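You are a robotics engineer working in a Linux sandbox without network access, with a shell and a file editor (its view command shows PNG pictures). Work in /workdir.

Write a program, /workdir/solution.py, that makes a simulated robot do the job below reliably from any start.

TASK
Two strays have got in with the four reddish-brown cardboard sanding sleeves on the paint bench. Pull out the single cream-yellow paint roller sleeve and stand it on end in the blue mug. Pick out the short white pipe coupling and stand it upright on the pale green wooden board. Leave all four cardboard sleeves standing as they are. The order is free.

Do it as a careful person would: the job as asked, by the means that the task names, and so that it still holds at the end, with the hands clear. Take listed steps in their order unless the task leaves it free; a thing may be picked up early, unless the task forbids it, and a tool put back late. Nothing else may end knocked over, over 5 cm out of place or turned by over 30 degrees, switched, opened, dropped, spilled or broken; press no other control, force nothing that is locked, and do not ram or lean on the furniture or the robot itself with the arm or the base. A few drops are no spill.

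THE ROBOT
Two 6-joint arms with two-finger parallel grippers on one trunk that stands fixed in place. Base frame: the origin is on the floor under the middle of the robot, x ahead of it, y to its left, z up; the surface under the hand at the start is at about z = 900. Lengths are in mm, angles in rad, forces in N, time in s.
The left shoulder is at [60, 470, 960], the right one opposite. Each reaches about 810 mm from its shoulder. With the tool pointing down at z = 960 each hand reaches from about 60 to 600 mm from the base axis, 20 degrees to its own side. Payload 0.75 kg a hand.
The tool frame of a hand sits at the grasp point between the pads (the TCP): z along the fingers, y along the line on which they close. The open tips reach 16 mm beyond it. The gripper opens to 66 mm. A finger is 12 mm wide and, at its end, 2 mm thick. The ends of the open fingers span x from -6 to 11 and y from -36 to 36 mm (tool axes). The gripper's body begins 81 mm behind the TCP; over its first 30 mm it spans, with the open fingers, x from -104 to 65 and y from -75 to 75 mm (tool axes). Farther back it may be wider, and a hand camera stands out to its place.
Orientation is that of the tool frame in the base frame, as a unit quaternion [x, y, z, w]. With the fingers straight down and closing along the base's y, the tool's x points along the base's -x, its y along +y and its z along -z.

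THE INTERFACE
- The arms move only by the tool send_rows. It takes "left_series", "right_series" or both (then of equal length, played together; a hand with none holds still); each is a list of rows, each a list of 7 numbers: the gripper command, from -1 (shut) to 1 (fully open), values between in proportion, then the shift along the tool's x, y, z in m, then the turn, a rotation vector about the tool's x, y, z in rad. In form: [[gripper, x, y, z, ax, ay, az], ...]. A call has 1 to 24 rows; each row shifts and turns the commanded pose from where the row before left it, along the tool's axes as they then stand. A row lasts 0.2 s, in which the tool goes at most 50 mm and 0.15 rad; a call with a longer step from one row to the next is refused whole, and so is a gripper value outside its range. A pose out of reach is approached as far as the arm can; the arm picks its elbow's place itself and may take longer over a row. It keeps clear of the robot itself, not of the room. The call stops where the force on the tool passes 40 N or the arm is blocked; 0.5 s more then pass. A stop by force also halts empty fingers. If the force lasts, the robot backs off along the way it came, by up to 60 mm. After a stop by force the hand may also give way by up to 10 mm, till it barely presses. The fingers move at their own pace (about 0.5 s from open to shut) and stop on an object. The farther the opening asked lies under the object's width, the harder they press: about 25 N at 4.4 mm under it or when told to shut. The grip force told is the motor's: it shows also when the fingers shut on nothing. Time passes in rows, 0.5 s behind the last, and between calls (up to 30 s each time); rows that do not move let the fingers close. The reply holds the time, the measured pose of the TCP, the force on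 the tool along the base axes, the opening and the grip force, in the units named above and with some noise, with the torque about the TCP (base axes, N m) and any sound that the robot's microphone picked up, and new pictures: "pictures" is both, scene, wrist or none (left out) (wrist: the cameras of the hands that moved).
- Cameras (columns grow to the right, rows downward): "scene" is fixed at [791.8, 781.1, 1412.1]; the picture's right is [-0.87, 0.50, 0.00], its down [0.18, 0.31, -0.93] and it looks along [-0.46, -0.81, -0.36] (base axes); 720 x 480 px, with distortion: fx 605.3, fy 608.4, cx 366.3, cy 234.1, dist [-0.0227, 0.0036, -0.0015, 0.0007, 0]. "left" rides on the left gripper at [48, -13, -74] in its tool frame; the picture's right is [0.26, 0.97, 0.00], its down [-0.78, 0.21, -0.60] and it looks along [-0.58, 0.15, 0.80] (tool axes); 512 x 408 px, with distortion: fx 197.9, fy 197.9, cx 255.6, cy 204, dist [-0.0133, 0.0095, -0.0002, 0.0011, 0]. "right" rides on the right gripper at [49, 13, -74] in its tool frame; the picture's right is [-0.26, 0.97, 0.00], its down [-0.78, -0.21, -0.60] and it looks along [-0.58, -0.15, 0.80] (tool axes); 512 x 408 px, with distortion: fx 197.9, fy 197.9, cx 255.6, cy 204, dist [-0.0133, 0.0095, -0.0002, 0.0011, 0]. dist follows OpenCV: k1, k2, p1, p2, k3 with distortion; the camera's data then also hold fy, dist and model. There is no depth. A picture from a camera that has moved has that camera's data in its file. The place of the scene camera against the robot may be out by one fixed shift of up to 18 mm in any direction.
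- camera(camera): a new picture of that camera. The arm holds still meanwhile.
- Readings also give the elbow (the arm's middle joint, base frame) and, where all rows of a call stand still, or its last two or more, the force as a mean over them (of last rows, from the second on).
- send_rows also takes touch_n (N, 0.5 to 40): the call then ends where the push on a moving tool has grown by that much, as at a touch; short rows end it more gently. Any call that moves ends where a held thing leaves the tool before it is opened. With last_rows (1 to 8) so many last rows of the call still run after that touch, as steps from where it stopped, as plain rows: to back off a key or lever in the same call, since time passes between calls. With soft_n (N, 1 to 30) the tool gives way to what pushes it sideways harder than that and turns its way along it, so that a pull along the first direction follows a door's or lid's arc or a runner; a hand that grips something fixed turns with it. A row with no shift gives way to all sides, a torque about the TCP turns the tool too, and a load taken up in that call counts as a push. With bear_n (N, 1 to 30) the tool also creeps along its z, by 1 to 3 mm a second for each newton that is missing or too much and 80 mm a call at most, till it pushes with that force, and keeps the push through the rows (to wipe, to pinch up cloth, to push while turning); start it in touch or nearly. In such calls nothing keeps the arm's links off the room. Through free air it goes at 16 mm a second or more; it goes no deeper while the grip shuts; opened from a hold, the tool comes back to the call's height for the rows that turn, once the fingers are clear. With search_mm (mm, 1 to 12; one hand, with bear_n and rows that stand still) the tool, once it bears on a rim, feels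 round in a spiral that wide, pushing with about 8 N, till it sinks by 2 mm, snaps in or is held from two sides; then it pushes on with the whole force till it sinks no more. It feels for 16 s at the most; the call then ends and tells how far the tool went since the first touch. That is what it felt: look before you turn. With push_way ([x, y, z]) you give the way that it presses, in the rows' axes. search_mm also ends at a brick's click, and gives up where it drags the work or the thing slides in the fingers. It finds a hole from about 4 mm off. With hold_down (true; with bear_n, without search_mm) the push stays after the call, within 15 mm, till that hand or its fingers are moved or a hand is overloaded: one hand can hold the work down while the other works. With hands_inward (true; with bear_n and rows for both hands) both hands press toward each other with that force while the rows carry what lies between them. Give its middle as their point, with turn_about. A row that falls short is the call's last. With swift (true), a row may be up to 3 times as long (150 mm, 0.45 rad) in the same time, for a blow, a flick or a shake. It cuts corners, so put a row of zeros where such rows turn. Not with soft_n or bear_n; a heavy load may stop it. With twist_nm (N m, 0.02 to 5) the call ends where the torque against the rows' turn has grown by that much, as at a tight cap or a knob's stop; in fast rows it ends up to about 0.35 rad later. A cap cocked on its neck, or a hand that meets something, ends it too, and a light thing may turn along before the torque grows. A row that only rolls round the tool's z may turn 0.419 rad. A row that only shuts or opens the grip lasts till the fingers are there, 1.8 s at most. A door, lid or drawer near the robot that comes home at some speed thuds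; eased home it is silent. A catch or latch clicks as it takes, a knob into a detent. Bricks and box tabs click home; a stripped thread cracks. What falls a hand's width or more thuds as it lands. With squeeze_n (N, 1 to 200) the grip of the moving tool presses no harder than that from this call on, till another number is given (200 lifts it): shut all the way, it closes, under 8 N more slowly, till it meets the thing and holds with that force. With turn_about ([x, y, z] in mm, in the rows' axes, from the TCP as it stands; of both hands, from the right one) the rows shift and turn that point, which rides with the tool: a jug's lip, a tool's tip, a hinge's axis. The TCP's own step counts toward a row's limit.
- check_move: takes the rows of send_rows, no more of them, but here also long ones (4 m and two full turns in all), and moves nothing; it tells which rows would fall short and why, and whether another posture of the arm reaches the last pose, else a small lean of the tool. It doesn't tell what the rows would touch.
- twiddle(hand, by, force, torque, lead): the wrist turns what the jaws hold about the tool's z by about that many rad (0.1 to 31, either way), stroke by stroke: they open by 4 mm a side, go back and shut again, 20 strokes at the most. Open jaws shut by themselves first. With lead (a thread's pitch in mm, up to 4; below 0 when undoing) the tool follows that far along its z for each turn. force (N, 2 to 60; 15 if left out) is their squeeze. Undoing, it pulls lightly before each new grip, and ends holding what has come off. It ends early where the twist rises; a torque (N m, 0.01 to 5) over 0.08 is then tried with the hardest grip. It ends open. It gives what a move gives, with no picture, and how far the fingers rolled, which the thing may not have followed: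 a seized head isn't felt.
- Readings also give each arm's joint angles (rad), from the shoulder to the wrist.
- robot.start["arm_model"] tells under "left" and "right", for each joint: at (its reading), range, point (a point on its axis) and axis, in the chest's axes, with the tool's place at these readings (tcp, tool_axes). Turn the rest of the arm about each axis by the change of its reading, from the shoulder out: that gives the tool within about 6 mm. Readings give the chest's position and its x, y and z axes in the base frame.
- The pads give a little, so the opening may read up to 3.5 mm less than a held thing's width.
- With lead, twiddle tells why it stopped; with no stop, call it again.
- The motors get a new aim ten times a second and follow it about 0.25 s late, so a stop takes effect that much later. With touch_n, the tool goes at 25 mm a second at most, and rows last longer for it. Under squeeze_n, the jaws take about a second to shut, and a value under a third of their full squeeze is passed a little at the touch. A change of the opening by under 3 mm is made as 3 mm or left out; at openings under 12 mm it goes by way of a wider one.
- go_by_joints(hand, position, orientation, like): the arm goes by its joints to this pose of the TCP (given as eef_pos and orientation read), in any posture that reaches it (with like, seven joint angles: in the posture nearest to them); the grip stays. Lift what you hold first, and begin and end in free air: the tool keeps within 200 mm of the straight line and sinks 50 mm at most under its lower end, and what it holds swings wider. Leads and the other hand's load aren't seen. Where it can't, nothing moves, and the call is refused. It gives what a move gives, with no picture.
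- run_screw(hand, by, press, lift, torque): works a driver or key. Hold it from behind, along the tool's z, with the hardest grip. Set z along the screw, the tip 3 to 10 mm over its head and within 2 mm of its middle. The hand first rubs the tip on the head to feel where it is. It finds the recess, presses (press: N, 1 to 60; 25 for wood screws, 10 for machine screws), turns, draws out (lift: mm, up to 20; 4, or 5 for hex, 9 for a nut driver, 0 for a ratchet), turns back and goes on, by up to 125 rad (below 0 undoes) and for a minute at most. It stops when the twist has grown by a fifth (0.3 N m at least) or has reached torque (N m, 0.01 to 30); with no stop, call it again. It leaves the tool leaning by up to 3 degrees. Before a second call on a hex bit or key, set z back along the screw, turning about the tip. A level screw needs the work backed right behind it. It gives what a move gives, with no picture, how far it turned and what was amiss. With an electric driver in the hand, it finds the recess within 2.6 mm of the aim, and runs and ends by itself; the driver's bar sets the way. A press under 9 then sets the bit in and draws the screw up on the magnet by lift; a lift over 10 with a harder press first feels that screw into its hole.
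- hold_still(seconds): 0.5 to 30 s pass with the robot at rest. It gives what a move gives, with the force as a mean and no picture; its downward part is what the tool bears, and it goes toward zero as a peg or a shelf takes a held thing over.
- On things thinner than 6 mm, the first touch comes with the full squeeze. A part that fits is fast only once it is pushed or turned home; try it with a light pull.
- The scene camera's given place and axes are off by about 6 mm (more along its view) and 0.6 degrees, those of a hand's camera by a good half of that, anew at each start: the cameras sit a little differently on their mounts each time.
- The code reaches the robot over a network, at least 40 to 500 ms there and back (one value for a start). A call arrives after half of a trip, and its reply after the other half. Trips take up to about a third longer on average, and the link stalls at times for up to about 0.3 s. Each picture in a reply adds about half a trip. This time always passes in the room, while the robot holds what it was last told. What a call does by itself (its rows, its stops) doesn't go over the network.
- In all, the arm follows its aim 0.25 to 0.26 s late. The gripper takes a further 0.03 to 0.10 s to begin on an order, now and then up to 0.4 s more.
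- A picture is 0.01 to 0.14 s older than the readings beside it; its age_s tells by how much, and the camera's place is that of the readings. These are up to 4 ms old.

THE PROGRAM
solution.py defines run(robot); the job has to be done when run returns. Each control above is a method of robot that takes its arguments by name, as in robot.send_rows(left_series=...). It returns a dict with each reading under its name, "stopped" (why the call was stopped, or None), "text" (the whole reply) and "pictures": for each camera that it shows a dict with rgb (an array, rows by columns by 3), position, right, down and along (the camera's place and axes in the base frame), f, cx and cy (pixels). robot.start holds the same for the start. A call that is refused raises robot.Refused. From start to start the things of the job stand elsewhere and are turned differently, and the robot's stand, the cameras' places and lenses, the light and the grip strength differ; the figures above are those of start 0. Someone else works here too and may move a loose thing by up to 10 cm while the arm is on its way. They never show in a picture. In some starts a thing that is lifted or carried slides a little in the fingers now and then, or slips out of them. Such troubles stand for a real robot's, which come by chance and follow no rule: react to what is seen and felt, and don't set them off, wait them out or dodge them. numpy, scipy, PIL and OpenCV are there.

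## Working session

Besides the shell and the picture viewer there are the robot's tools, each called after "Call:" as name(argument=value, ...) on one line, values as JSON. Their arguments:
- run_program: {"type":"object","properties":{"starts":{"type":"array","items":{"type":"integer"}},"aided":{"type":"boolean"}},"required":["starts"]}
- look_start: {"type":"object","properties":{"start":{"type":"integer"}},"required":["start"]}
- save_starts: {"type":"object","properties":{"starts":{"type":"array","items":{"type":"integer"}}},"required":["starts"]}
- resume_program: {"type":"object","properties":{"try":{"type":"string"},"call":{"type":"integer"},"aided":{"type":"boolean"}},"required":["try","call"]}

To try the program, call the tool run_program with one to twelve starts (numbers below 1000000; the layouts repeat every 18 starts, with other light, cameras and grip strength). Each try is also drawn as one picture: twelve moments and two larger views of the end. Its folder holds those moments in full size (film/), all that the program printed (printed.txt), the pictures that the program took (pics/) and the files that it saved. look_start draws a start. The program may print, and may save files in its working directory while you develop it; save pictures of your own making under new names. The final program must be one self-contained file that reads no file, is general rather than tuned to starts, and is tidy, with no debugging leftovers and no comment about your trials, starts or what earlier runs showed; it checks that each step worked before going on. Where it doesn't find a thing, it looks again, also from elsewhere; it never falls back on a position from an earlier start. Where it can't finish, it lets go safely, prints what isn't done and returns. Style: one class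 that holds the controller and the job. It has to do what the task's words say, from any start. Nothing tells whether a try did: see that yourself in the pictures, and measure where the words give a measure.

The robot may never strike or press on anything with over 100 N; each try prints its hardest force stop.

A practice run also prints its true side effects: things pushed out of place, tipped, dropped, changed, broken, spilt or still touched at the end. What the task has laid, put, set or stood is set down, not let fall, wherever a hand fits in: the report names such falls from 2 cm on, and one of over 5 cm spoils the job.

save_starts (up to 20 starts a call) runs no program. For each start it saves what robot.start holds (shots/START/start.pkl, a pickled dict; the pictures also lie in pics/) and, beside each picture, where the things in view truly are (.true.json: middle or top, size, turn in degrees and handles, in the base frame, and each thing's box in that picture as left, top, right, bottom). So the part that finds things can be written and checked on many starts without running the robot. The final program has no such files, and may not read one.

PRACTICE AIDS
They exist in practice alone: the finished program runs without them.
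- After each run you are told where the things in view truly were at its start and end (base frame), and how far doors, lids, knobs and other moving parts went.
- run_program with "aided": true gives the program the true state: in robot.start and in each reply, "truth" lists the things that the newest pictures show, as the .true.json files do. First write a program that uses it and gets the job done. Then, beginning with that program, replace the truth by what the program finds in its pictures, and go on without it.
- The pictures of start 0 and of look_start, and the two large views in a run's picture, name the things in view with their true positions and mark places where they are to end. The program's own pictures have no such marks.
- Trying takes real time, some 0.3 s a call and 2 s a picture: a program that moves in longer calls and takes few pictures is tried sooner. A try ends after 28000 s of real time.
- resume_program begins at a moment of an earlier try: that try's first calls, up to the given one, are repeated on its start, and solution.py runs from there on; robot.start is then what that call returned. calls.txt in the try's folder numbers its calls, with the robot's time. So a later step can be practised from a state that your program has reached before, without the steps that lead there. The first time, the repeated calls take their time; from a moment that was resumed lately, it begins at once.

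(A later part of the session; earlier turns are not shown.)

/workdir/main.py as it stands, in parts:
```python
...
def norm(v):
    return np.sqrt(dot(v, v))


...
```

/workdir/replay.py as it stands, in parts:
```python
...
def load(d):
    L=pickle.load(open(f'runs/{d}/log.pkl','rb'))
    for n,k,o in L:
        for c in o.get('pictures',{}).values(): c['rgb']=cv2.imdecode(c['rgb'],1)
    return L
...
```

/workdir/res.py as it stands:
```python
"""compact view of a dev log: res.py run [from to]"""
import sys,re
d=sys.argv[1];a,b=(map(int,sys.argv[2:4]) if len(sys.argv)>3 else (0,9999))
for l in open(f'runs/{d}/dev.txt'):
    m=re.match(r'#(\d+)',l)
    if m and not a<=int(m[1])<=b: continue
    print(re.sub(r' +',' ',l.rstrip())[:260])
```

View /workdir/pics/a.png

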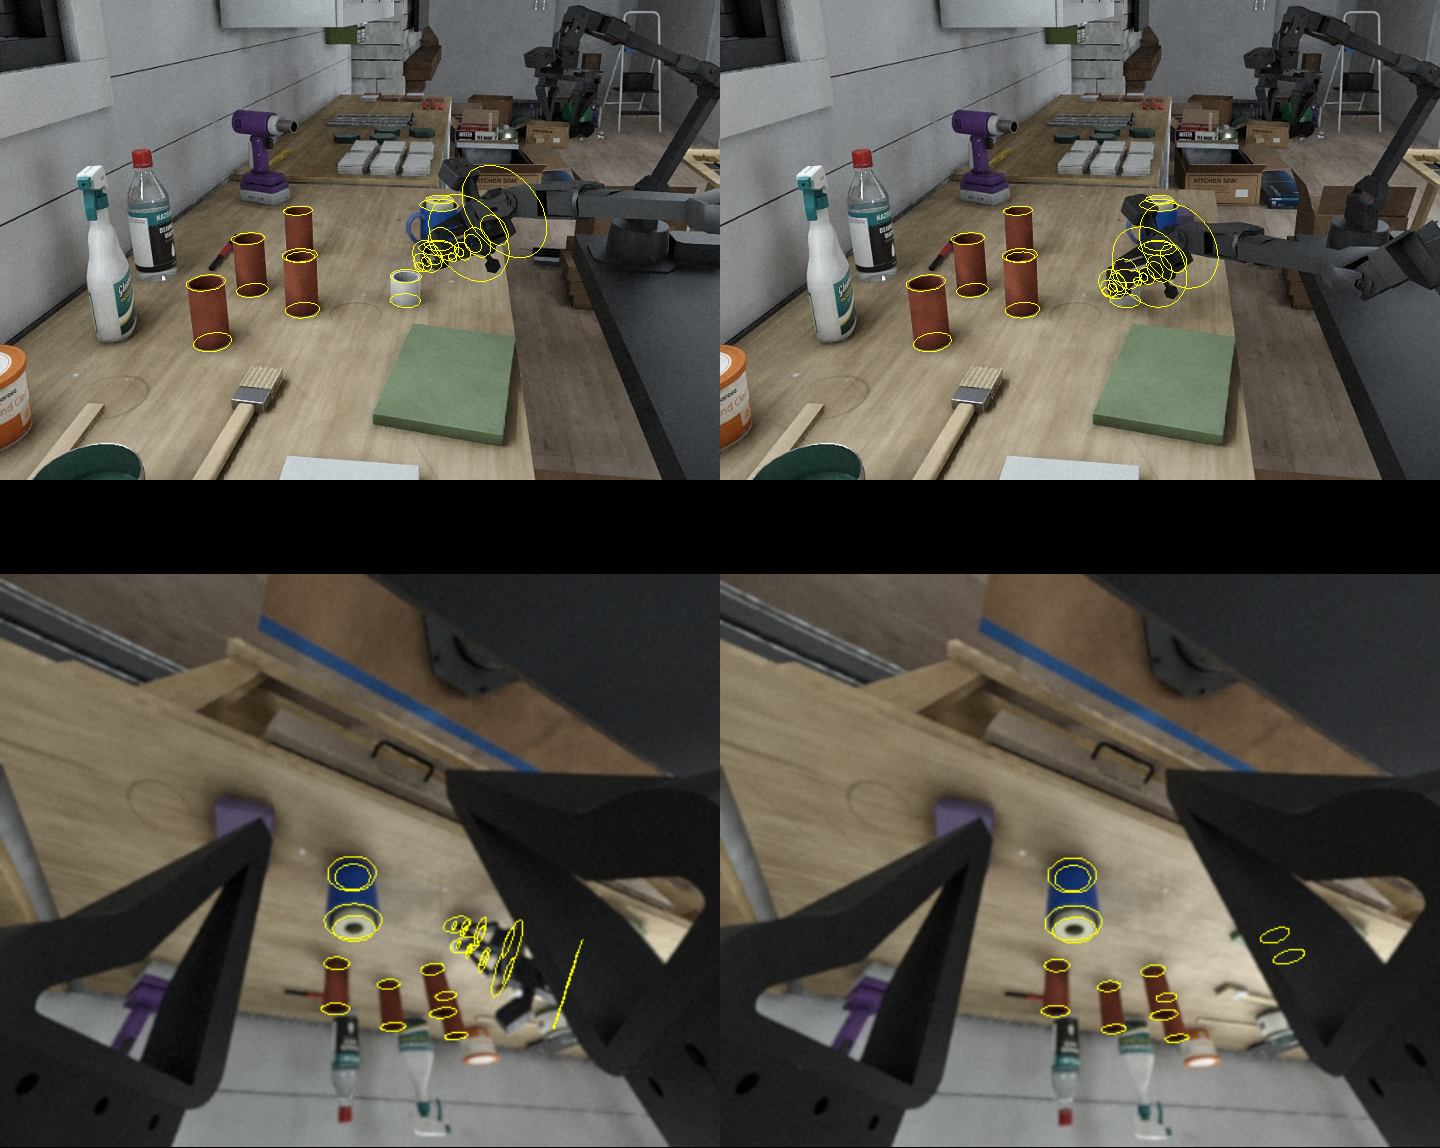

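```bash
cd /workdir && cat > clutter.py <<'E'
import json,glob,numpy as np
ours={'small roller sleeve':'ro','mug':'mu','drain coupling':'co','sanding sleeve':'sl','old painted drawer front':'bo'}
def seg(p,a,b):
    t=np.clip((p-a)@(b-a)/((b-a)@(b-a)),0,1);return np.linalg.norm(p-a-t*(b-a))
for n in range(18):
    T={}
    for f in glob.glob(f'shots/{n}/pics/*.true.json'):
        J=json.load(open(f))
        for t in (J if isinstance(J,list) else J.get('things',J)):
            if 'centre' in t: T[(t['name'],tuple(np.round(t['centre'])))]=t
    P={ours[k[0]]:np.array(t['centre'][:2]) for k,t in T.items() if k[0] in ours}
    o=[]
    for k,t in T.items():
        if k[0] in ours or t['centre'][2]<890: continue
        c=np.array(t['centre'][:2]);s=np.array(t['size']);a=np.radians(t.get('yaw',0));A=np.array([[np.cos(a),-np.sin(a)],[np.sin(a),np.cos(a)]])
        pts=c+(np.mgrid[-.5:.5:9j,-.5:.5:9j].reshape(2,-1).T*s[:2])@A.T
        d=min(min(seg(p,P['ro'],P['mu']),seg(p,P['co'],P['bo'])) for p in pts)
        if d<170 and s.max()<500: o.append('%s(%d,%d h%d d%d)'%(k[0],*c,s[2],d))
    print(n,' '.join(o))
E
python3 clutter.py
```

```text
0 primed drawer front(398,454 h18 d162) sanding pad(398,-420 h28 d101)
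1 sanding pad(498,-470 h28 d139)
2 
3 primed drawer front(544,550 h18 d161)
4 primed drawer front(398,505 h18 d115) paint brush(559,300 h18 d121)
5 sanding pad(398,-420 h28 d169) paint brush(559,354 h18 d139)Traceback (most recent call last):
  File "/workdir/clutter.py", line 15, in <module>
    c=np.array(t['centre'][:2]);s=np.array(t['size']);a=np.radians(t.get('yaw',0));A=np.array([[np.cos(a),-np.sin(a)],[np.sin(a),np.cos(a)]])
                                           ~^^^^^^^^
KeyError: 'size'
```

```bash
cd /workdir && sed -i "s/if 'centre' in t: T/if 'centre' in t and 'size' in t: T/" clutter.py && python3 clutter.py | tail -12
```

```text
6 primed drawer front(448,503 h18 d122) sanding pad(448,-470 h28 d161) paint brush(609,298 h18 d146)
7 primed drawer front(556,500 h18 d130) sanding pad(498,-520 h28 d122)
8 
9 primed drawer front(498,545 h18 d140)
10 
11 primed drawer front(462,550 h18 d140) paint brush(623,345 h18 d124) sanding pad(498,-470 h28 d144)
12 sanding pad(398,-220 h28 d71)
13 
14 paint brush(609,311 h18 d133)
15 sanding pad(448,-420 h28 d127)
16 
17 primed drawer front(448,343 h18 d144) sanding pad(448,-520 h28 d165)
```

Call:
run_program(starts=[6,7,8,9,10,11,12,13,14,15,16,17], aided=true)

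```text
start 6: the program ran to its end; ended at 132 s after 78 calls; force stops 0; side effects: none; picture: runs/009_start6/film.png
truly, at the start (base frame, mm): small roller sleeve middle [449.0, -130.0, 950.0], turned -172.0 degrees; mug middle [418.0, -276.0, 947.0], turned -139.0 degrees; drain coupling middle [420.0, 77.0, 922.0], turned -49.0 degrees; old painted drawer front middle [439.0, 230.0, 909.0], turned -1.0 degrees; sanding sleeve middle [633.0, -132.0, 950.0], turned 64.0 degrees; sanding sleeve middle [640.0, -47.0, 950.0], turned 180.0 degrees; sanding sleeve middle [720.0, -107.0, 950.0], turned 180.0 degrees; sanding sleeve middle [744.0, 94.0, 950.0], turned 174.0 degrees; primed drawer front middle [448.0, 503.0, 909.0], turned -88.0 degrees; sanding pad middle [448.0, -470.0, 914.0], turned -80.0 degrees; paint brush middle [609.0, 298.0, 908.0], turned 88.0 degrees; grout sponge middle [428.0, 830.0, 916.0]
truly, at the end (base frame, mm): small roller sleeve middle [430.0, -264.0, 957.0], turned 168.0 degrees; mug middle [418.0, -275.0, 947.0], turned -139.0 degrees; drain coupling middle [439.0, 230.0, 940.0], turned -29.0 degrees; old painted drawer front middle [439.0, 230.0, 909.0], turned -1.0 degrees; sanding sleeve middle [633.0, -132.0, 950.0], turned 64.0 degrees; sanding sleeve middle [640.0, -47.0, 950.0], turned 180.0 degrees; sanding sleeve middle [720.0, -107.0, 950.0], turned 180.0 degrees; sanding sleeve middle [744.0, 94.0, 950.0], turned 174.0 degrees; sanding pad middle [448.0, -470.0, 914.0], turned -80.0 degrees; primed drawer front middle [448.0, 503.0, 909.0], turned -88.0 degrees; paint brush middle [609.0, 298.0, 908.0], turned 88.0 degrees
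truly, parts that move: finishing drawer slides from 0 (shut) to 340 (open) mm: 0 at the start, 0 to 0 on the way, 0 at the end; masking drawer slides from 0 (shut) to 340 (open) mm: 0 at the start, 0 to 0 on the way, 0 at the end

start 7: the program ran to its end; ended at 133 s after 86 calls; force stops 0; side effects: none; picture: runs/009_start7/film.png
truly, at the start (base frame, mm): small roller sleeve middle [631.0, -145.0, 950.0], turned 27.0 degrees; mug middle [560.0, -354.0, 947.0], turned -70.0 degrees; drain coupling middle [667.0, 49.0, 922.0], turned 121.0 degrees; old painted drawer front middle [529.0, 218.0, 909.0], turned 174.0 degrees; sanding sleeve middle [732.0, -138.0, 950.0], turned -13.0 degrees; sanding sleeve middle [717.0, -43.0, 950.0], turned -134.0 degrees; sanding sleeve middle [870.0, -75.0, 950.0], turned -119.0 degrees; sanding sleeve middle [768.0, 93.0, 950.0], turned 13.0 degrees; primed drawer front middle [556.0, 500.0, 909.0], turned -88.0 degrees; sanding pad middle [498.0, -520.0, 914.0], turned -80.0 degrees; grout sponge middle [478.0, 780.0, 916.0]
truly, at the end (base frame, mm): small roller sleeve middle [555.0, -344.0, 957.0], turned 13.0 degrees; mug middle [562.0, -357.0, 947.0], turned -68.0 degrees; drain coupling middle [533.0, 221.0, 940.0], turned -174.0 degrees; old painted drawer front middle [529.0, 218.0, 909.0], turned 174.0 degrees; sanding sleeve middle [732.0, -138.0, 950.0], turned -13.0 degrees; sanding sleeve middle [717.0, -43.0, 950.0], turned -134.0 degrees; sanding sleeve middle [870.0, -75.0, 950.0], turned -119.0 degrees; sanding sleeve middle [768.0, 93.0, 950.0], turned 13.0 degrees; sanding pad middle [498.0, -520.0, 914.0], turned -80.0 degrees; primed drawer front middle [556.0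, 500.0, 909.0], turned -88.0 degrees
truly, parts that move: finishing drawer slides from 0 (shut) to 340 (open) mm: 0 at the start, 0 to 0 on the way, 0 at the end; water spray bottle trigger turns from 0 (shut) to 20 (open) degrees: -0 at the start, -0 to -0 on the way, -0 at the end; masking drawer slides from 0 (shut) to 340 (open) mm: 0 at the start, 0 to 0 on the way, 0 at the end

start 8: the program ran to its end; ended at 112 s after 71 calls; force stops 0; side effects: none; picture: runs/009_start8/film.png
truly, at the start (base frame, mm): small roller sleeve middle [409.0, -13.0, 950.0], turned 169.0 degrees; mug middle [490.0, -144.0, 947.0], turned 179.0 degrees; drain coupling middle [522.0, 82.0, 922.0], turned -144.0 degrees; old painted drawer front middle [423.0, 255.0, 909.0], turned 10.0 degrees; sanding sleeve middle [639.0, -31.0, 950.0], turned -92.0 degrees; sanding sleeve middle [650.0, 50.0, 950.0], turned 180.0 degrees; sanding sleeve middle [744.0, 16.0, 950.0], turned 80.0 degrees; sanding sleeve middle [680.0, 215.0, 950.0], turned -69.0 degrees; sanding pad middle [398.0, -420.0, 914.0], turned -80.0 degrees
truly, at the end (base frame, mm): small roller sleeve middle [506.0, -147.0, 957.0], turned 138.0 degrees; mug middle [489.0, -144.0, 947.0], turned 178.0 degrees; drain coupling middle [424.0, 255.0, 940.0], turned -127.0 degrees; old painted drawer front middle [423.0, 255.0, 909.0], turned 10.0 degrees; sanding sleeve middle [639.0, -31.0, 950.0], turned -92.0 degrees; sanding sleeve middle [650.0, 50.0, 950.0], turned 180.0 degrees; sanding sleeve middle [744.0, 16.0, 950.0], turned 80.0 degrees; sanding sleeve middle [680.0, 215.0, 950.0], turned -69.0 degrees; sanding pad middle [398.0, -420.0, 914.0], turned -80.0 degrees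; primed drawer front middle [458.0, 600.0, 909.0], turned -88.0 degrees; paint brush middle [619.0, 395.0, 908.0], turned 88.0 degrees
truly, parts that move: finishing drawer slides from 0 (shut) to 340 (open) mm: 0 at the start, 0 to 0 on the way, 0 at the end; water spray bottle trigger turns from 0 (shut) to 20 (open) degrees: -0 at the start, -0 to -0 on the way, -0 at the end; masking drawer slides from 0 (shut) to 340 (open) mm: 0 at the start, 0 to 0 on the way, 0 at the end

start 9: the program ran to its end; ended at 130 s after 83 calls; force stops 0; side effects: none; picture: runs/009_start9/film.png
truly, at the start (base frame, mm): small roller sleeve middle [537.0, -91.0, 950.0], turned 148.0 degrees; mug middle [541.0, -191.0, 947.0], turned -171.0 degrees; drain coupling middle [519.0, 68.0, 922.0], turned 16.0 degrees; old painted drawer front middle [510.0, 255.0, 909.0], turned 180.0 degrees; sanding sleeve middle [655.0, -91.0, 950.0], turned 4.0 degrees; sanding sleeve middle [657.0, -10.0, 950.0], turned -176.0 degrees; sanding sleeve middle [770.0, -65.0, 950.0], turned 180.0 degrees; sanding sleeve middle [845.0, 43.0, 950.0], turned 4.0 degrees; primed drawer front middle [498.0, 545.0, 909.0], turned -88.0 degrees
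truly, at the end (base frame, mm): small roller sleeve middle [558.0, -186.0, 957.0], turned 127.0 degrees; mug middle [541.0, -191.0, 947.0], turned -170.0 degrees; drain coupling middle [514.0, 256.0, 940.0], turned 31.0 degrees; old painted drawer front middle [510.0, 255.0, 909.0], turned 180.0 degrees; sanding sleeve middle [655.0, -91.0, 950.0], turned 4.0 degrees; sanding sleeve middle [657.0, -10.0, 950.0], turned -176.0 degrees; sanding sleeve middle [770.0, -65.0, 950.0], turned 180.0 degrees; sanding sleeve middle [845.0, 43.0, 950.0], turned 4.0 degrees; sanding pad middle [498.0, -420.0, 914.0], turned -80.0 degrees; primed drawer front middle [498.0, 545.0, 909.0], turned -88.0 degrees
truly, parts that move: finishing drawer slides from 0 (shut) to 340 (open) mm: 0 at the start, 0 to 0 on the way, 0 at the end; masking drawer slides from 0 (shut) to 340 (open) mm: 0 at the start, 0 to 0 on the way, 0 at the end

start 10: the program ran to its end; ended at 126 s after 90 calls; force stops 0; side effects: none; picture: runs/009_start10/film.png
truly, at the start (base frame, mm): small roller sleeve middle [455.0, 22.0, 950.0], turned 10.0 degrees; mug middle [448.0, -110.0, 947.0], turned -149.0 degrees; drain coupling middle [474.0, 115.0, 922.0], turned 12.0 degrees; old painted drawer front middle [434.0, 354.0, 909.0], turned 178.0 degrees; sanding sleeve middle [625.0, -11.0, 950.0], turned -130.0 degrees; sanding sleeve middle [640.0, 81.0, 950.0], turned 180.0 degrees; sanding sleeve middle [720.0, 21.0, 950.0], turned 180.0 degrees; sanding sleeve middle [811.0, 136.0, 950.0], turned -57.0 degrees; sanding pad middle [448.0, -420.0, 914.0], turned -80.0 degrees
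truly, at the end (base frame, mm): small roller sleeve middle [461.0, -100.0, 957.0], turned -21.0 degrees; mug middle [447.0, -110.0, 947.0], turned -149.0 degrees; drain coupling middle [436.0, 354.0, 940.0], turned 42.0 degrees; old painted drawer front middle [434.0, 354.0, 909.0], turned 178.0 degrees; sanding sleeve middle [625.0, -11.0, 950.0], turned -130.0 degrees; sanding sleeve middle [640.0, 81.0, 950.0], turned 180.0 degrees; sanding sleeve middle [720.0, 21.0, 950.0], turned 180.0 degrees; sanding sleeve middle [811.0, 136.0, 950.0], turned -57.0 degrees; sanding pad middle [448.0, -420.0, 914.0], turned -80.0 degrees; primed drawer front middle [448.0, 631.0, 909.0], turned -88.0 degrees; paint brush middle [609.0, 426.0, 908.0], turned 88.0 degrees
truly, parts that move: finishing drawer slides from 0 (shut) to 340 (open) mm: 0 at the start, 0 to 0 on the way, 0 at the end; masking drawer slides from 0 (shut) to 340 (open) mm: 0 at the start, 0 to 0 on the way, 0 at the end

start 11: the program ran to its end; ended at 115 s after 78 calls; force stops 0; side effects: none; picture: runs/009_start11/film.png
truly, at the start (base frame, mm): small roller sleeve middle [452.0, -85.0, 950.0], turned 42.0 degrees; mug middle [477.0, -291.0, 947.0], turned -61.0 degrees; drain coupling middle [453.0, 67.0, 922.0], turned -106.0 degrees; old painted drawer front middle [474.0, 260.0, 909.0], turned -180.0 degrees; sanding sleeve middle [608.0, -141.0, 950.0], turned -139.0 degrees; sanding sleeve middle [616.0, -4.0, 950.0], turned 34.0 degrees; sanding sleeve middle [737.0, -45.0, 950.0], turned 136.0 degrees; sanding sleeve middle [702.0, 177.0, 950.0], turned -179.0 degrees; primed drawer front middle [462.0, 550.0, 909.0], turned -88.0 degrees; paint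 brush middle [623.0, 345.0, 908.0], turned 88.0 degrees; sanding pad middle [498.0, -470.0, 914.0], turned -80.0 degrees
truly, at the end (base frame, mm): small roller sleeve middle [468.0, -274.0, 957.0], turned 30.0 degrees; mug middle [477.0, -291.0, 947.0], turned -61.0 degrees; drain coupling middle [468.0, 260.0, 940.0], turned -86.0 degrees; old painted drawer front middle [474.0, 260.0, 909.0], turned -180.0 degrees; sanding sleeve middle [608.0, -141.0, 950.0], turned -139.0 degrees; sanding sleeve middle [616.0, -4.0, 950.0], turned 34.0 degrees; sanding sleeve middle [737.0, -45.0, 950.0], turned 136.0 degrees; sanding sleeve middle [702.0, 177.0, 950.0], turned -179.0 degrees; sanding pad middle [498.0, -470.0, 914.0], turned -80.0 degrees; primed drawer front middle [462.0, 550.0, 909.0], turned -88.0 degrees; paint brush middle [623.0, 345.0, 908.0], turned 88.0 degrees
truly, parts that move: finishing drawer slides from 0 (shut) to 340 (open) mm: 0 at the start, 0 to 0 on the way, 0 at the end; masking drawer slides from 0 (shut) to 340 (open) mm: 0 at the start, 0 to 0 on the way, 0 at the end

start 12: the program ran to its end; ended at 128 s after 71 calls; force stops 0; side effects: none; picture: runs/009_start12/film.png
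truly, at the start (base frame, mm): small roller sleeve middle [371.0, -12.0, 950.0], turned 170.0 degrees; mug middle [464.0, -107.0, 947.0], turned -7.0 degrees; drain coupling middle [338.0, 174.0, 922.0], turned 128.0 degrees; old painted drawer front middle [410.0, 350.0, 909.0], turned -180.0 degrees; sanding sleeve middle [571.0, -20.0, 950.0], turned 3.0 degrees; sanding sleeve middle [590.0, 90.0, 950.0], turned 180.0 degrees; sanding sleeve middle [685.0, 41.0, 950.0], turned 100.0 degrees; sanding sleeve middle [689.0, 179.0, 950.0], turned -32.0 degrees; subway tile middle [505.0, -653.0, 939.0], turned -92.0 degrees; subway tile middle [507.0, -654.0, 931.0], turned -88.0 degrees; sanding pad middle [398.0, -220.0, 914.0], turned -80.0 degrees; subway tile middle [504.0, -655.0, 923.0], turned -88.0 degrees; subway tile middle [508.0, -654.0, 915.0], turned -90.0 degrees; subway tile middle [602.0, -656.0, 939.0], turned -91.0 degrees; subway tile middle [604.0, -654.0, 931.0], turned -91.0 degrees; subway tile middle [603.0, -655.0, 923.0], turned -89.0 degrees
truly, at the end (base frame, mm): small roller sleeve middle [446.0, -108.0, 957.0], turned 110.0 degrees; mug middle [463.0, -108.0, 947.0], turned -7.0 degrees; drain coupling middle [413.0, 350.0, 940.0], turned 161.0 degrees; old painted drawer front middle [410.0, 350.0, 909.0], turned 180.0 degrees; sanding sleeve middle [571.0, -20.0, 950.0], turned 3.0 degrees; sanding sleeve middle [590.0, 90.0, 950.0], turned 180.0 degrees; sanding sleeve middle [685.0, 41.0, 950.0], turned 100.0 degrees; sanding sleeve middle [689.0, 179.0, 950.0], turned -32.0 degrees; sanding pad middle [398.0, -220.0, 914.0], turned -80.0 degrees; primed drawer front middle [398.0, 640.0, 909.0], turned -88.0 degrees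; paint brush middle [559.0, 435.0, 908.0], turned 88.0 degrees; subway tile middle [505.0, -653.0, 939.0], turned -92.0 degrees; subway tile middle [507.0, -654.0, 931.0], turned -88.0 degrees; subway tile middle [504.0, -655.0, 923.0], turned -88.0 degrees; subway tile middle [508.0, -654.0, 915.0], turned -90.0 degrees
truly, parts that move: finishing drawer slides from 0 (shut) to 340 (open) mm: 0 at the start, 0 to 0 on the way, 0 at the end

start 13: the program ran to its end; ended at 123 s after 82 calls; force stops 0; side effects: none; picture: runs/009_start13/film.png
truly, at the start (base frame, mm): small roller sleeve middle [550.0, -159.0, 950.0], turned -180.0 degrees; mug middle [531.0, -309.0, 947.0], turned 47.0 degrees; drain coupling middle [627.0, -21.0, 922.0], turned -33.0 degrees; old painted drawer front middle [476.0, 144.0, 909.0], turned -164.0 degrees; sanding sleeve middle [681.0, -188.0, 950.0], turned 159.0 degrees; sanding sleeve middle [720.0, -22.0, 950.0], turned -133.0 degrees; sanding sleeve middle [849.0, -85.0, 950.0], turned 28.0 degrees; sanding sleeve middle [777.0, 91.0, 950.0], turned -131.0 degrees; primed drawer front middle [528.0, 500.0, 909.0], turned -88.0 degrees; grout sponge middle [428.0, 780.0, 916.0]
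truly, at the end (base frame, mm): small roller sleeve middle [519.0, -320.0, 957.0], turned 167.0 degrees; mug middle [530.0, -308.0, 947.0], turned 49.0 degrees; drain coupling middle [430.0, 108.0, 940.0], turned -17.0 degrees; old painted drawer front middle [476.0, 144.0, 909.0], turned -164.0 degrees; sanding sleeve middle [681.0, -188.0, 950.0], turned 159.0 degrees; sanding sleeve middle [720.0, -22.0, 950.0], turned -133.0 degrees; sanding sleeve middle [849.0, -85.0, 950.0], turned 28.0 degrees; sanding sleeve middle [777.0, 91.0, 950.0], turned -131.0 degrees; sanding pad middle [448.0, -520.0, 914.0], turned -80.0 degrees; primed drawer front middle [528.0, 500.0, 909.0], turned -88.0 degrees
truly, parts that move: finishing drawer slides from 0 (shut) to 340 (open) mm: 0 at the start, 0 to 0 on the way, 0 at the end; water spray bottle trigger turns from 0 (shut) to 20 (open) degrees: -0 at the start, -0 to -0 on the way, -0 at the end; masking drawer slides from 0 (shut) to 340 (open) mm: 0 at the start, 0 to 0 on the way, 0 at the end

start 14: the program ran to its end; ended at 168 s after 93 calls; force stops 0; side effects: none; picture: runs/009_start14/film.png
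truly, at the start (base frame, mm): small roller sleeve middle [516.0, -122.0, 950.0], turned -129.0 degrees; mug middle [382.0, -151.0, 947.0], turned 128.0 degrees; drain coupling middle [529.0, 22.0, 922.0], turned -11.0 degrees; old painted drawer front middle [431.0, 194.0, 909.0], turned 93.0 degrees; sanding sleeve middle [637.0, -186.0, 950.0], turned 134.0 degrees; sanding sleeve middle [604.0, 26.0, 950.0], turned -82.0 degrees; sanding sleeve middle [704.0, -46.0, 950.0], turned -113.0 degrees; sanding sleeve middle [669.0, 113.0, 950.0], turned -66.0 degrees; primed drawer front middle [448.0, 516.0, 909.0], turned -88.0 degrees; sanding pad middle [448.0, -470.0, 914.0], turned -80.0 degrees; paint brush middle [609.0, 311.0, 908.0], turned 88.0 degrees
truly, at the end (base frame, mm): small roller sleeve middle [395.0, -168.0, 957.0], turned -113.0 degrees; mug middle [381.0, -152.0, 947.0], turned 129.0 degrees; drain coupling middle [434.0, 194.0, 940.0], turned 0.0 degrees; old painted drawer front middle [431.0, 194.0, 909.0], turned 93.0 degrees; sanding sleeve middle [637.0, -186.0, 950.0], turned 134.0 degrees; sanding sleeve middle [604.0, 26.0, 950.0], turned -82.0 degrees; sanding sleeve middle [704.0, -46.0, 950.0], turned -113.0 degrees; sanding sleeve middle [669.0, 113.0, 950.0], turned -66.0 degrees; sanding pad middle [448.0, -470.0, 914.0], turned -80.0 degrees; primed drawer front middle [448.0, 516.0, 909.0], turned -88.0 degrees; paint brush middle [609.0, 311.0, 908.0], turned 88.0 degrees
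truly, parts that move: finishing drawer slides from 0 (shut) to 340 (open) mm: 0 at the start, 0 to 0 on the way, 0 at the end; masking drawer slides from 0 (shut) to 340 (open) mm: 0 at the start, 0 to 0 on the way, 0 at the end
Trouble: the coupling is not in the fingers.

start 15: the program ran to its end; ended at 137 s after 80 calls; force stops 0; side effects: none; picture: runs/009_start15/film.png
truly, at the start (base frame, mm): small roller sleeve middle [474.0, -142.0, 950.0], turned -168.0 degrees; mug middle [414.0, -261.0, 947.0], turned 126.0 degrees; drain coupling middle [502.0, -49.0, 922.0], turned 58.0 degrees; old painted drawer front middle [427.0, 111.0, 909.0], turned -167.0 degrees; sanding sleeve middle [621.0, -173.0, 950.0], turned -167.0 degrees; sanding sleeve middle [629.0, -26.0, 950.0], turned -62.0 degrees; sanding sleeve middle [746.0, -123.0, 950.0], turned -119.0 degrees; sanding sleeve middle [707.0, 69.0, 950.0], turned 27.0 degrees; primed drawer front middle [448.0, 468.0, 909.0], turned -88.0 degrees; sanding pad middle [448.0, -420.0, 914.0], turned -80.0 degrees
truly, at the end (base frame, mm): small roller sleeve middle [421.0, -274.0, 957.0], turned 166.0 degrees; mug middle [413.0, -261.0, 947.0], turned 125.0 degrees; drain coupling middle [427.0, 114.0, 940.0], turned 89.0 degrees; old painted drawer front middle [427.0, 111.0, 909.0], turned -167.0 degrees; sanding sleeve middle [621.0, -173.0, 950.0], turned -167.0 degrees; sanding sleeve middle [629.0, -26.0, 950.0], turned -62.0 degrees; sanding sleeve middle [746.0, -123.0, 950.0], turned -119.0 degrees; sanding sleeve middle [707.0, 69.0, 950.0], turned 27.0 degrees; sanding pad middle [448.0, -420.0, 914.0], turned -80.0 degrees; primed drawer front middle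 [448.0, 468.0, 909.0], turned -88.0 degrees
truly, parts that move: finishing drawer slides from 0 (shut) to 340 (open) mm: 0 at the start, 0 to 0 on the way, 0 at the end

start 16: the program ran to its end; ended at 117 s after 69 calls; force stops 0; side effects: none; picture: runs/009_start16/film.png
truly, at the start (base frame, mm): small roller sleeve middle [417.0, -15.0, 950.0], turned -120.0 degrees; mug middle [366.0, -166.0, 947.0], turned -123.0 degrees; drain coupling middle [524.0, 121.0, 922.0], turned 10.0 degrees; old painted drawer front middle [397.0, 260.0, 909.0], turned 0.0 degrees; sanding sleeve middle [559.0, -154.0, 950.0], turned -58.0 degrees; sanding sleeve middle [625.0, 50.0, 950.0], turned 180.0 degrees; sanding sleeve middle [700.0, 17.0, 950.0], turned -92.0 degrees; sanding sleeve middle [652.0, 195.0, 950.0], turned 145.0 degrees; sanding pad middle [398.0, -420.0, 914.0], turned -80.0 degrees
truly, at the end (base frame, mm): small roller sleeve middle [374.0, -150.0, 957.0], turned -122.0 degrees; mug middle [367.0, -165.0, 947.0], turned -121.0 degrees; drain coupling middle [397.0, 259.0, 940.0], turned 11.0 degrees; old painted drawer front middle [397.0, 260.0, 909.0], turned 0.0 degrees; sanding sleeve middle [559.0, -154.0, 950.0], turned -58.0 degrees; sanding sleeve middle [625.0, 50.0, 950.0], turned 180.0 degrees; sanding sleeve middle [700.0, 17.0, 950.0], turned -92.0 degrees; sanding sleeve middle [652.0, 195.0, 950.0], turned 145.0 degrees; sanding pad middle [398.0, -420.0, 914.0], turned -80.0 degrees; primed drawer front middle [433.0, 600.0, 909.0], turned -88.0 degrees; paint brush middle [594.0, 395.0, 908.0], turned 88.0 degrees
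truly, parts that move: finishing drawer slides from 0 (shut) to 340 (open) mm: 0 at the start, 0 to 0 on the way, 0 at the end; water spray bottle trigger turns from 0 (shut) to 20 (open) degrees: -0 at the start, -0 to -0 on the way, -0 at the end; masking drawer slides from 0 (shut) to 340 (open) mm: 0 at the start, 0 to 0 on the way, 0 at the end

start 17: the program ran to its end; ended at 105 s after 68 calls; force stops 0; side effects: none; picture: runs/009_start17/film.png
truly, at the start (base frame, mm): small roller sleeve middle [552.0, -271.0, 950.0], turned -106.0 degrees; mug middle [442.0, -317.0, 947.0], turned -84.0 degrees; drain coupling middle [530.0, -107.0, 922.0], turned 6.0 degrees; old painted drawer front middle [442.0, 48.0, 909.0], turned -178.0 degrees; sanding sleeve middle [594.0, -354.0, 950.0], turned -107.0 degrees; sanding sleeve middle [639.0, -186.0, 950.0], turned -93.0 degrees; sanding sleeve middle [734.0, -269.0, 950.0], turned -88.0 degrees; sanding sleeve middle [781.0, -63.0, 950.0], turned -66.0 degrees; primed drawer front middle [448.0, 343.0, 909.0], turned -88.0 degrees; grout sponge middle [428.0, 780.0, 916.0]; sanding pad middle [448.0, -520.0, 914.0], turned -80.0 degrees
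truly, at the end (base frame, mm): small roller sleeve middle [438.0, -300.0, 957.0], turned -91.0 degrees; mug middle [441.0, -317.0, 947.0], turned -83.0 degrees; drain coupling middle [444.0, 48.0, 940.0], turned 37.0 degrees; old painted drawer front middle [442.0, 48.0, 909.0], turned -178.0 degrees; sanding sleeve middle [594.0, -354.0, 950.0], turned -107.0 degrees; sanding sleeve middle [639.0, -186.0, 950.0], turned -93.0 degrees; sanding sleeve middle [734.0, -269.0, 950.0], turned -88.0 degrees; sanding sleeve middle [781.0, -63.0, 950.0], turned -66.0 degrees; primed drawer front middle [448.0, 343.0, 909.0], turned -88.0 degrees; sanding pad middle [448.0, -520.0, 914.0], turned -80.0 degrees
truly, parts that move: finishing drawer slides from 0 (shut) to 340 (open) mm: 0 at the start, 0 to 0 on the way, 0 at the end; masking drawer slides from 0 (shut) to 340 (open) mm: 0 at the start, 0 to 0 on the way, 0 at the end
```

```bash
cd /workdir && python3 res.py 009_start14 36 93 | sed 's/| sl 4//; s/mu[ ?][^|]*| ro[ ?][^|]*| //' | cut -c1-200
```

```text
#37 72s glide l [ 483.2 72.7 1029. ] err [-0.3 -0.6 -1.4] 0.7deg n 1 F [5.6, -6.9, 6.7] w 66.0
#38 73s LOOK bo 434,195,909 e-3,-1,0 | co 532,22,922 e-3,0,-0 
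#38 73s l:fi99/99/3 l:mu99/15/- l:co94/94/10 s:mu73/25/2 s:bo97/97/0 s:co99/99/1
#39 76s glide l [504.6 49.6 986.2] err [-0.3 2.2 1.4] 0.4deg n 1 F [-15.7, 15.0, -2.8] w 66.0
#40 77s LOOK bo?434,195,909 e-3,-1,0 | co 473,-11,922 e-3,0,-0 
#40 77s l:fi99/99/1 l:co0/0/- l:co*96/91/1
#41 79s glide l [501.2 55.1 994.6] err [ 0.7 -2.1 -8. ] 1.1deg n 1 F [9.7, -10.0, -2.9] w 66.0
#41 79s PLAN coupling left cost -0.4 tilt 30 az -45 board [-51.8 50.2 49.1 7. 50.2 -7.9]
#41 79s travel left [ 430.7 30.7 1035.8]
#42 81s glide l [ 501.9 53. 1035.8] err [-0.3 0.4 0.4] 0.3deg n 1 F [-1.5, 4.3, -9.7] w 66.0
#44 84s glide l [ 430.7 30.7 1035.8] err [-0.8 0.6 0.7] 0.2deg n 1 F [10.8, -14.0, 1.6] w 66.0
#45 85s LOOK bo 434,195,909 e-3,-1,0 | co 473,-11,923 e-3,0,-1 
#45 85s l:fi99/97/0 l:mu88/20/- l:bo99/23/1 l:co95/95/1 s:mu86/47/2 s:ro86/42/0 s:bo97/97/0 s:co91/91/1
#47 89s glide l [449.5 11.9 990. ] err [ 0.9 -0.1 0.8] 0.2deg n 2 F [-13.7, 16.8, -3.4] w 66.0
#48 90s LOOK bo?434,195,909 e-3,-1,0 | co 473,-11,923 e-3,0,-1 
#48 90s l:fi99/99/1 l:mu99/17/- l:co98/98/1 l:mu*99/17/-
#49 92s glide l [460.1 1.4 964. ] err [ 0.1 0.4 -0.5] 0.5deg n 1 F [-15.8, 18.3, -2.9] w 66.0
#50 93s LOOK bo?434,195,909 e-3,-1,0 | co 473,-11,923 e-3,0,-1 
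#50 93s l:fi99/99/3 l:co96/96/1 l:mu*0/0/-
#51 96s glide l [471.4 -9.9 936.4] err [-0.2 -0.5 -0.2] 0.3deg n 1 F [-17.4, 21.2, -2.3] w 66.0
#52 96s LOOK bo?434,195,909 e-3,-1,0 | co 473,-11,923 e-3,0,-1 
#52 96s l:fi99/82/1 l:co96/96/1
#53 99s FINGERS 0 52.9 32.8
#55 102s glide l [473.5 -12.4 962.6] err [ 3.1 -0.2 1. ] 0.5deg n 2 F [12.2, -15.0, -1.2] w 52.9
#56 103s LOOK bo?434,195,909 e-3,-1,0 | co 476,-12,950 t0.9 e-2,1,0 | grip depth 16.7 off -3.2 y 0.4 lean 30.3 roll 0.1 
#56 103s l:co90/90/1
#56 103s STAND left board
#56 103s travel left [434.2 193.6 979.4]
#57 105s LOSE left
#57 105s RECOVER
#58 107s FINGERS 66.0 66.0 0.1
#59 108s LOOK bo 434,195,909 e-3,-1,0 | co 490,-7,923 e-3,1,-1 
#59 108s l:fi99/99/0 l:mu99/15/- l:co56/23/- s:mu99/16/- s:bo97/97/0 s:co31/22/- l:mu*99/15/- l:co*98/98/0 l:mu*99/15/- s:mu*99/16/-
#61 112s glide l [ 474.3 -9.9 1024.8] err [-1. -1.5 -2.8] 0.8deg n 2 F [-8.1, 8.9, -9.6] w 66.0
#62 114s glide l [ 446.8 16.6 1094.4] err [1.7 0.1 1. ] 0.3deg n 1 F [19.1, -23.8, 11.9] w 66.0
#63 116s LOOK bo 434,194,909 e-3,-0,0 | co 490,-7,923 e-3,1,-1 
#63 116s l:fi99/99/1 l:mu86/64/8 l:ro93/50/1 l:co98/98/1 s:mu90/74/4 s:ro86/36/0 s:bo97/97/0 s:co98/98/1
#63 116s PICK coupling
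#63 116s PLAN coupling left cost 0.7 tilt 30 az -45 board [-49.9 52.3 45.4 5.6 51.6 -5.2]
#63 116s travel left [ 447.7 34.8 1036.1]
#65 120s glide l [ 447.7 34.8 1036.1] err [ 1.5 0.4 -0.4] 0.3deg n 1 F [17.4, -21.5, 7.9] w 66.0
#66 121s LOOK bo 434,194,909 e-3,-0,0 | co 490,-7,923 e-3,1,-1 
#66 121s l:fi99/95/0 l:mu99/26/2 l:bo99/21/1 l:co98/98/1 s:mu85/45/1 s:ro76/19/- s:bo97/97/0 s:co98/98/1
#68 125s glide l [466.3 16.1 990.2] err [ 0.2 -0.3 0.9] 0.3deg n 2 F [-15.7, 18.8, -5.5] w 66.0
#69 126s LOOK bo?434,194,909 e-3,-0,0 | co 490,-7,923 e-3,1,-1 
#69 126s l:fi99/99/0 l:mu99/16/- l:co98/98/1 l:mu*99/16/-
#70 129s glide l [476.9 5.5 964.2] err [-0.5 0.1 -1.2] 0.3deg n 1 F [-16.9, 19.7, -2.9] w 66.0
#71 130s LOOK bo?434,194,909 e-3,-0,0 | co 489,-7,923 e-2,1,-1 
#71 130s l:fi97/93/1 l:co96/96/1 l:sl*71/33/-
#72 132s glide l [488.1 -5.8 936.5] err [-0.9 0.8 0.3] 0.4deg n 1 F [-17.7, 19.7, -1.5] w 66.0
#73 133s LOOK bo?434,194,909 e-3,-0,0 | co 489,-7,923 e-2,1,-1 
#73 133s l:fi99/87/1 l:co95/95/1
#74 136s FINGERS 0 51.1 33.1
#75 137s glide l [488.2 -5.4 962.2] err [ 0.1 0.2 -7.4] 0.7deg n 1 F [-5.5, 7.0, -9.2] w 51.1
#76 138s LOOK bo?434,194,909 e-3,-0,0 | co 490,-7,941 e-2,1,-0 | grip depth 17.3 off 0.6 y 0.1 lean 29.7 roll -0.2 
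#76 138s l:co89/89/0
#76 138s STAND left board
#76 138s travel left [432. 196.1 978.8]
#77 140s glide l [488.4 -5.1 978.8] err [ 0.3 0.6 -2.5] 0.4deg n 1 F [-3.6, 5.5, -10.2] w 51.1
#79 145s glide l [432. 196.1 978.8] err [-0.1 0.5 3.2] 0.4deg n 1 F [1.9, -2.3, 7.0] w 51.1
#80 146s LOOK bo 433,194,909 e-2,-0,0 | co 435,195,968 e-2,1,-1 | grip depth 17.4 off 0.6 y 0.0 lean 29.7 roll -0.2 
#80 146s l:bo99/30/1 l:co92/92/0 s:mu90/74/3 s:ro94/56/0 s:bo97/85/0 s:co93/38/0
#81 148s glide l [431.6 195.9 978.6] err [0.3 0.8 0.4] 0.3deg n 1 F [2.9, -2.0, 7.8] w 50.8
#82 149s LOOK bo 433,194,909 e-2,-0,0 | co 434,195,960 e-2,0,-1 | grip depth 13.9 off 0.6 y -0.1 lean 30.2 roll -0.2 
#82 149s l:bo99/28/0 l:co94/94/13 l:sl*70/26/- l:sl*79/37/-
#83 150s glide l [431.6 196. 966.1] err [0. 0.2 0.9] 0.4deg n 1 F [2.5, -2.4, 6.9] w 50.8
#84 152s glide l [431.6 196. 956.6] err [ 1.8 -0.7 3.2] 0.4deg n 1 F [3.8, -1.5, 11.3] w 50.8
#84 152s RELEASE left
#85 153s FINGERS 55.8 55.8 0.0
#86 154s FINGERS 66.0 65.8 0.1
#87 156s glide l [ 430.4 197.8 1000. ] err [-2. 0.9 -3.7] 0.7deg n 1 F [0.0, 0.2, -9.3] w 65.8
#88 159s glide l [ 403.4 223.6 1070. ] err [-0.3 -0.2 1.3] 0.1deg n 1 F [-1.0, -1.6, -10.5] w 65.8
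#89 160s LOOK bo 433,194,909 e-2,-0,0 | co 436,194,941 e-2,-0,-1 
#89 160s l:fi99/99/1 l:bo99/69/1 l:co99/99/1 s:mu90/74/4 s:ro94/56/0 s:bo97/97/0 s:co92/92/1
#89 160s travel left [ 270. 410. 1170.]
#90 163s glide l [ 402.1 223. 1170. ] err [0.4 1.6 0.2] 0.7deg n 1 F [-10.9, 9.0, -13.3] w 65.8
#92 167s glide l [ 270. 410. 1170.] err [ 1. 0.1 -2. ] 0.8deg n 1 F [1.5, 1.3, 7.3] w 65.8
#93 168s LOOK bo 433,194,909 e-2,-0,0 | co 437,194,941 e-3,-0,-1 
#93 168s r:fi99/99/1 r:mu73/31/7 r:ro99/41/2 s:mu90/74/3 s:ro94/56/0 s:bo97/97/0 s:co92/92/1
```

View /workdir/runs/009_start14/film.png

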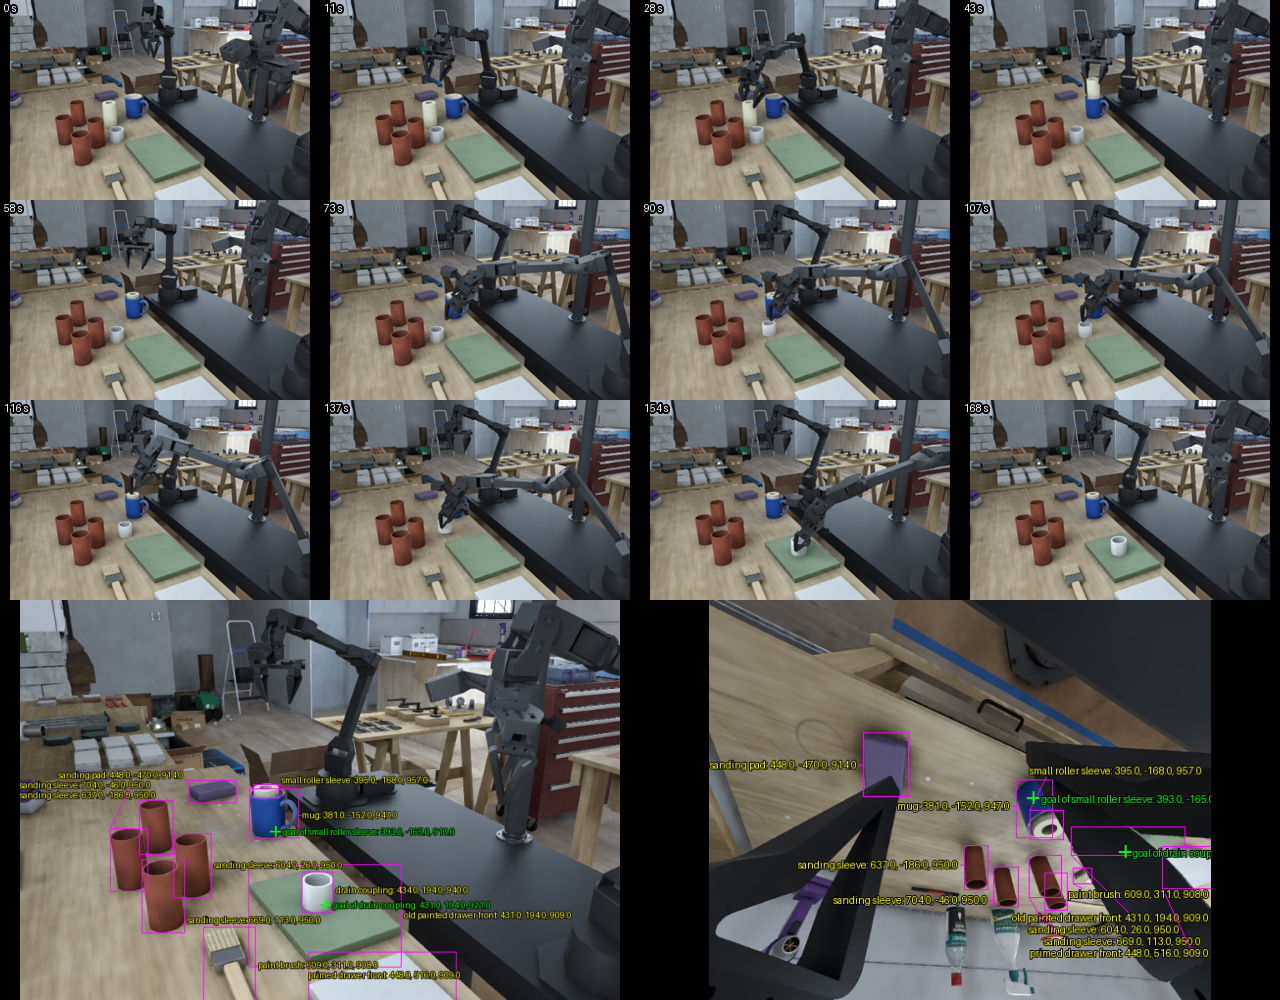

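```bash
cd /workdir && cat > txt.py <<'E'
import pickle,sys,numpy as np
L=pickle.load(open(f'runs/{sys.argv[1]}/log.pkl','rb'))
for i in range(int(sys.argv[2]),int(sys.argv[3])+1):
    n,k,o=L[i];h='left' if 'left_series' in k else 'right'
    print(i,n,len(k.get(h+'_series',[])),o.get('time_s'),o.get(h+'_eef_pos'),o.get(h+'_width'),o.get(h+'_finger_force'),o.get('stopped'),[l for l in o['text'].splitlines() if not l.startswith(('left','right','time','chest','picture','truth'))][:4] if len(sys.argv)>4 else '',[(t['name'][:5],t['centre']) for t in o.get('truth',[]) if t['name'] in('drain coupling','small roller sleeve')])
E
python3 txt.py 009_start14 52 59 v | cut -c1-500; for d in runs/00[89]_*; do echo -n "$d: "; grep -o 'grip depth [0-9.]* off [-0-9.]*' $d/dev.txt | awk '{printf "%s/%s ",$3,$5}'; grep FINGERS\ 0 $d/dev.txt | awk '{printf "[%s %s] ",$5,$6}'; echo; done
```

```text
52 send_rows 1 96.5 [466.5, -16.5, 936.9] 66.0 0.0 None [] [('small', [395.0, -168.0, 957.0]), ('drain', [470.0, -11.0, 922.0])]
53 send_rows 2 99.2 [468.3, -18.5, 938.1] 52.9 32.8 None [] [('small', [395.0, -168.0, 957.0]), ('drain', [470.0, -11.0, 922.0])]
54 send_rows 3 100.5 [466.6, -15.5, 952.3] 52.9 32.9 None [] [('small', [395.0, -168.0, 957.0]), ('drain', [468.0, -8.0, 937.0])]
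55 send_rows 2 101.8 [471.5, -18.6, 964.1] 52.9 32.6 None [] [('small', [395.0, -168.0, 957.0]), ('drain', [473.0, -11.0, 948.0])]
56 send_rows 1 102.8 [471.4, -18.8, 965.4] 52.9 32.4 None [] [('small', [395.0, -168.0, 957.0]), ('drain', [474.0, -11.0, 950.0])]
57 send_rows 3 105.2 [470.6, -18.3, 980.8] 0.0 21.0 stopped in row 3 (left hand): the held thing left the tool; the commanded pose is now the measured one ['stopped in row 3 (left hand): the held thing left the tool; the commanded pose is now the measured one'] [('small', [395.0, -168.0, 957.0]), ('drain', [487.0, -6.0, 922.0])]
58 send_rows 2 106.8 [471.1, -17.6, 981.0] 66.0 0.1 None [] [('small', [395.0, -168.0, 957.0]), ('drain', [487.0, -6.0, 922.0])]
59 send_rows 1 107.8 [471.1, -17.7, 981.1] 66.0 0.0 None [] [('small', [395.0, -168.0, 957.0]), ('drain', [487.0, -6.0, 922.0])]
runs/008_start0: 12.0/-0.1 11.9/-0.4 11.9/-0.5 12.0/-1.0 18.2/-1.2 18.5/-1.1 18.3/-1.1 [55.0 25.3] [52.9 24.9] 
runs/008_start1: 11.2/0.1 11.1/-0.2 11.1/-0.4 11.1/-0.3 11.3/-0.1 17.5/-0.7 17.3/-0.5 17.1/-0.3 [56.8 20.7] [53.6 20.0] 
runs/008_start2: 11.3/-1.5 11.2/-1.4 11.3/-1.2 11.2/-1.1 11.1/-1.4 17.1/-1.9 17.4/-1.9 17.2/-2.0 [54.9 30.2] [54.2 30.0] 
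runs/008_start3: 9.4/-1.3 7.4/-1.3 7.5/-1.2 7.5/-1.2 7.3/-1.0 7.3/-1.0 18.0/-1.1 18.1/-1.0 18.5/-1.1 [57.2 33.3] [53.3 32.9] 
runs/008_start4: 11.3/-0.5 11.2/-0.4 11.1/-0.0 11.3/-0.2 19.2/-0.5 19.2/-0.8 19.0/-1.0 [55.9 22.3] [55.9 23.0] [51.4 23.1] 
runs/008_start5: 12.2/-1.8 12.1/-2.3 12.2/-2.4 12.0/-2.6 17.6/-0.8 17.4/-0.5 17.5/-0.7 [55.9 32.9] [53.0 32.3] 
runs/009_start10: 10.1/-1.7 10.0/-1.8 10.1/-1.9 10.1/-1.9 10.1/-1.9 10.1/-1.9 19.0/-0.4 18.9/-0.2 18.8/0.1 [57.1 31.7] [53.4 32.1] 
runs/009_start11: 11.0/0.1 18.8/-1.5 18.7/-1.4 18.9/-1.9 18.7/-1.6 [55.4 31.6] [54.0 31.9] 
runs/009_start12: 10.8/0.2 10.6/0.6 10.6/0.6 10.5/0.6 16.4/0.6 16.6/1.4 16.4/1.7 [57.1 33.1] [52.2 33.1] 
runs/009_start13: 11.5/-0.5 11.2/-0.7 11.4/-0.6 11.5/-0.9 17.7/-1.2 18.5/-1.5 17.7/-1.3 17.6/-1.6 [57.3 28.3] [53.4 28.7] 
runs/009_start14: 12.2/0.3 12.3/0.1 12.5/0.1 12.3/-0.1 16.7/-3.2 17.3/0.6 17.4/0.6 13.9/0.6 [57.2 32.6] [52.9 32.8] [51.1 33.1] 
runs/009_start15: 10.3/-4.5 10.1/-4.2 10.0/-4.3 10.1/-4.2 18.3/-0.9 18.4/-1.6 18.7/-2.1 [56.9 32.8] [54.1 33.0] 
runs/009_start16: 12.3/-1.2 12.0/-1.3 12.4/-1.5 12.4/-1.4 12.1/-1.2 18.7/0.0 19.0/-0.1 18.9/-0.1 [57.1 33.3] [51.9 32.7] 
runs/009_start17: 12.1/-0.8 12.0/-1.2 12.0/-1.0 12.0/-1.2 17.6/-0.9 17.4/-1.3 17.4/-1.6 [57.4 25.0] [54.6 24.8] 
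runs/009_start6: 12.3/-0.6 11.7/-0.9 11.5/-0.7 11.4/-0.5 [56.2 28.5] [51.7 29.7] 
runs/009_start7: 11.3/-1.4 11.3/-1.5 11.3/-1.5 11.2/-1.4 14.2/-1.2 14.2/-1.2 17.4/0.0 18.3/-0.2 18.3/-0.1 18.8/-0.8 18.9/-0.8 [55.2 26.4] [51.0 26.9] 
runs/009_start8: 10.8/-0.9 10.8/-0.9 10.8/-0.8 10.8/-0.7 10.8/-0.9 18.7/0.4 18.7/0.3 18.8/0.7 [57.0 33.1] [52.8 32.9] 
runs/009_start9: 9.4/-1.4 9.4/-2.0 9.6/-2.1 9.5/-2.2 9.5/-2.3 18.1/-1.6 18.1/-1.5 18.1/-1.7 [57.1 23.5] [54.2 23.0] 
```

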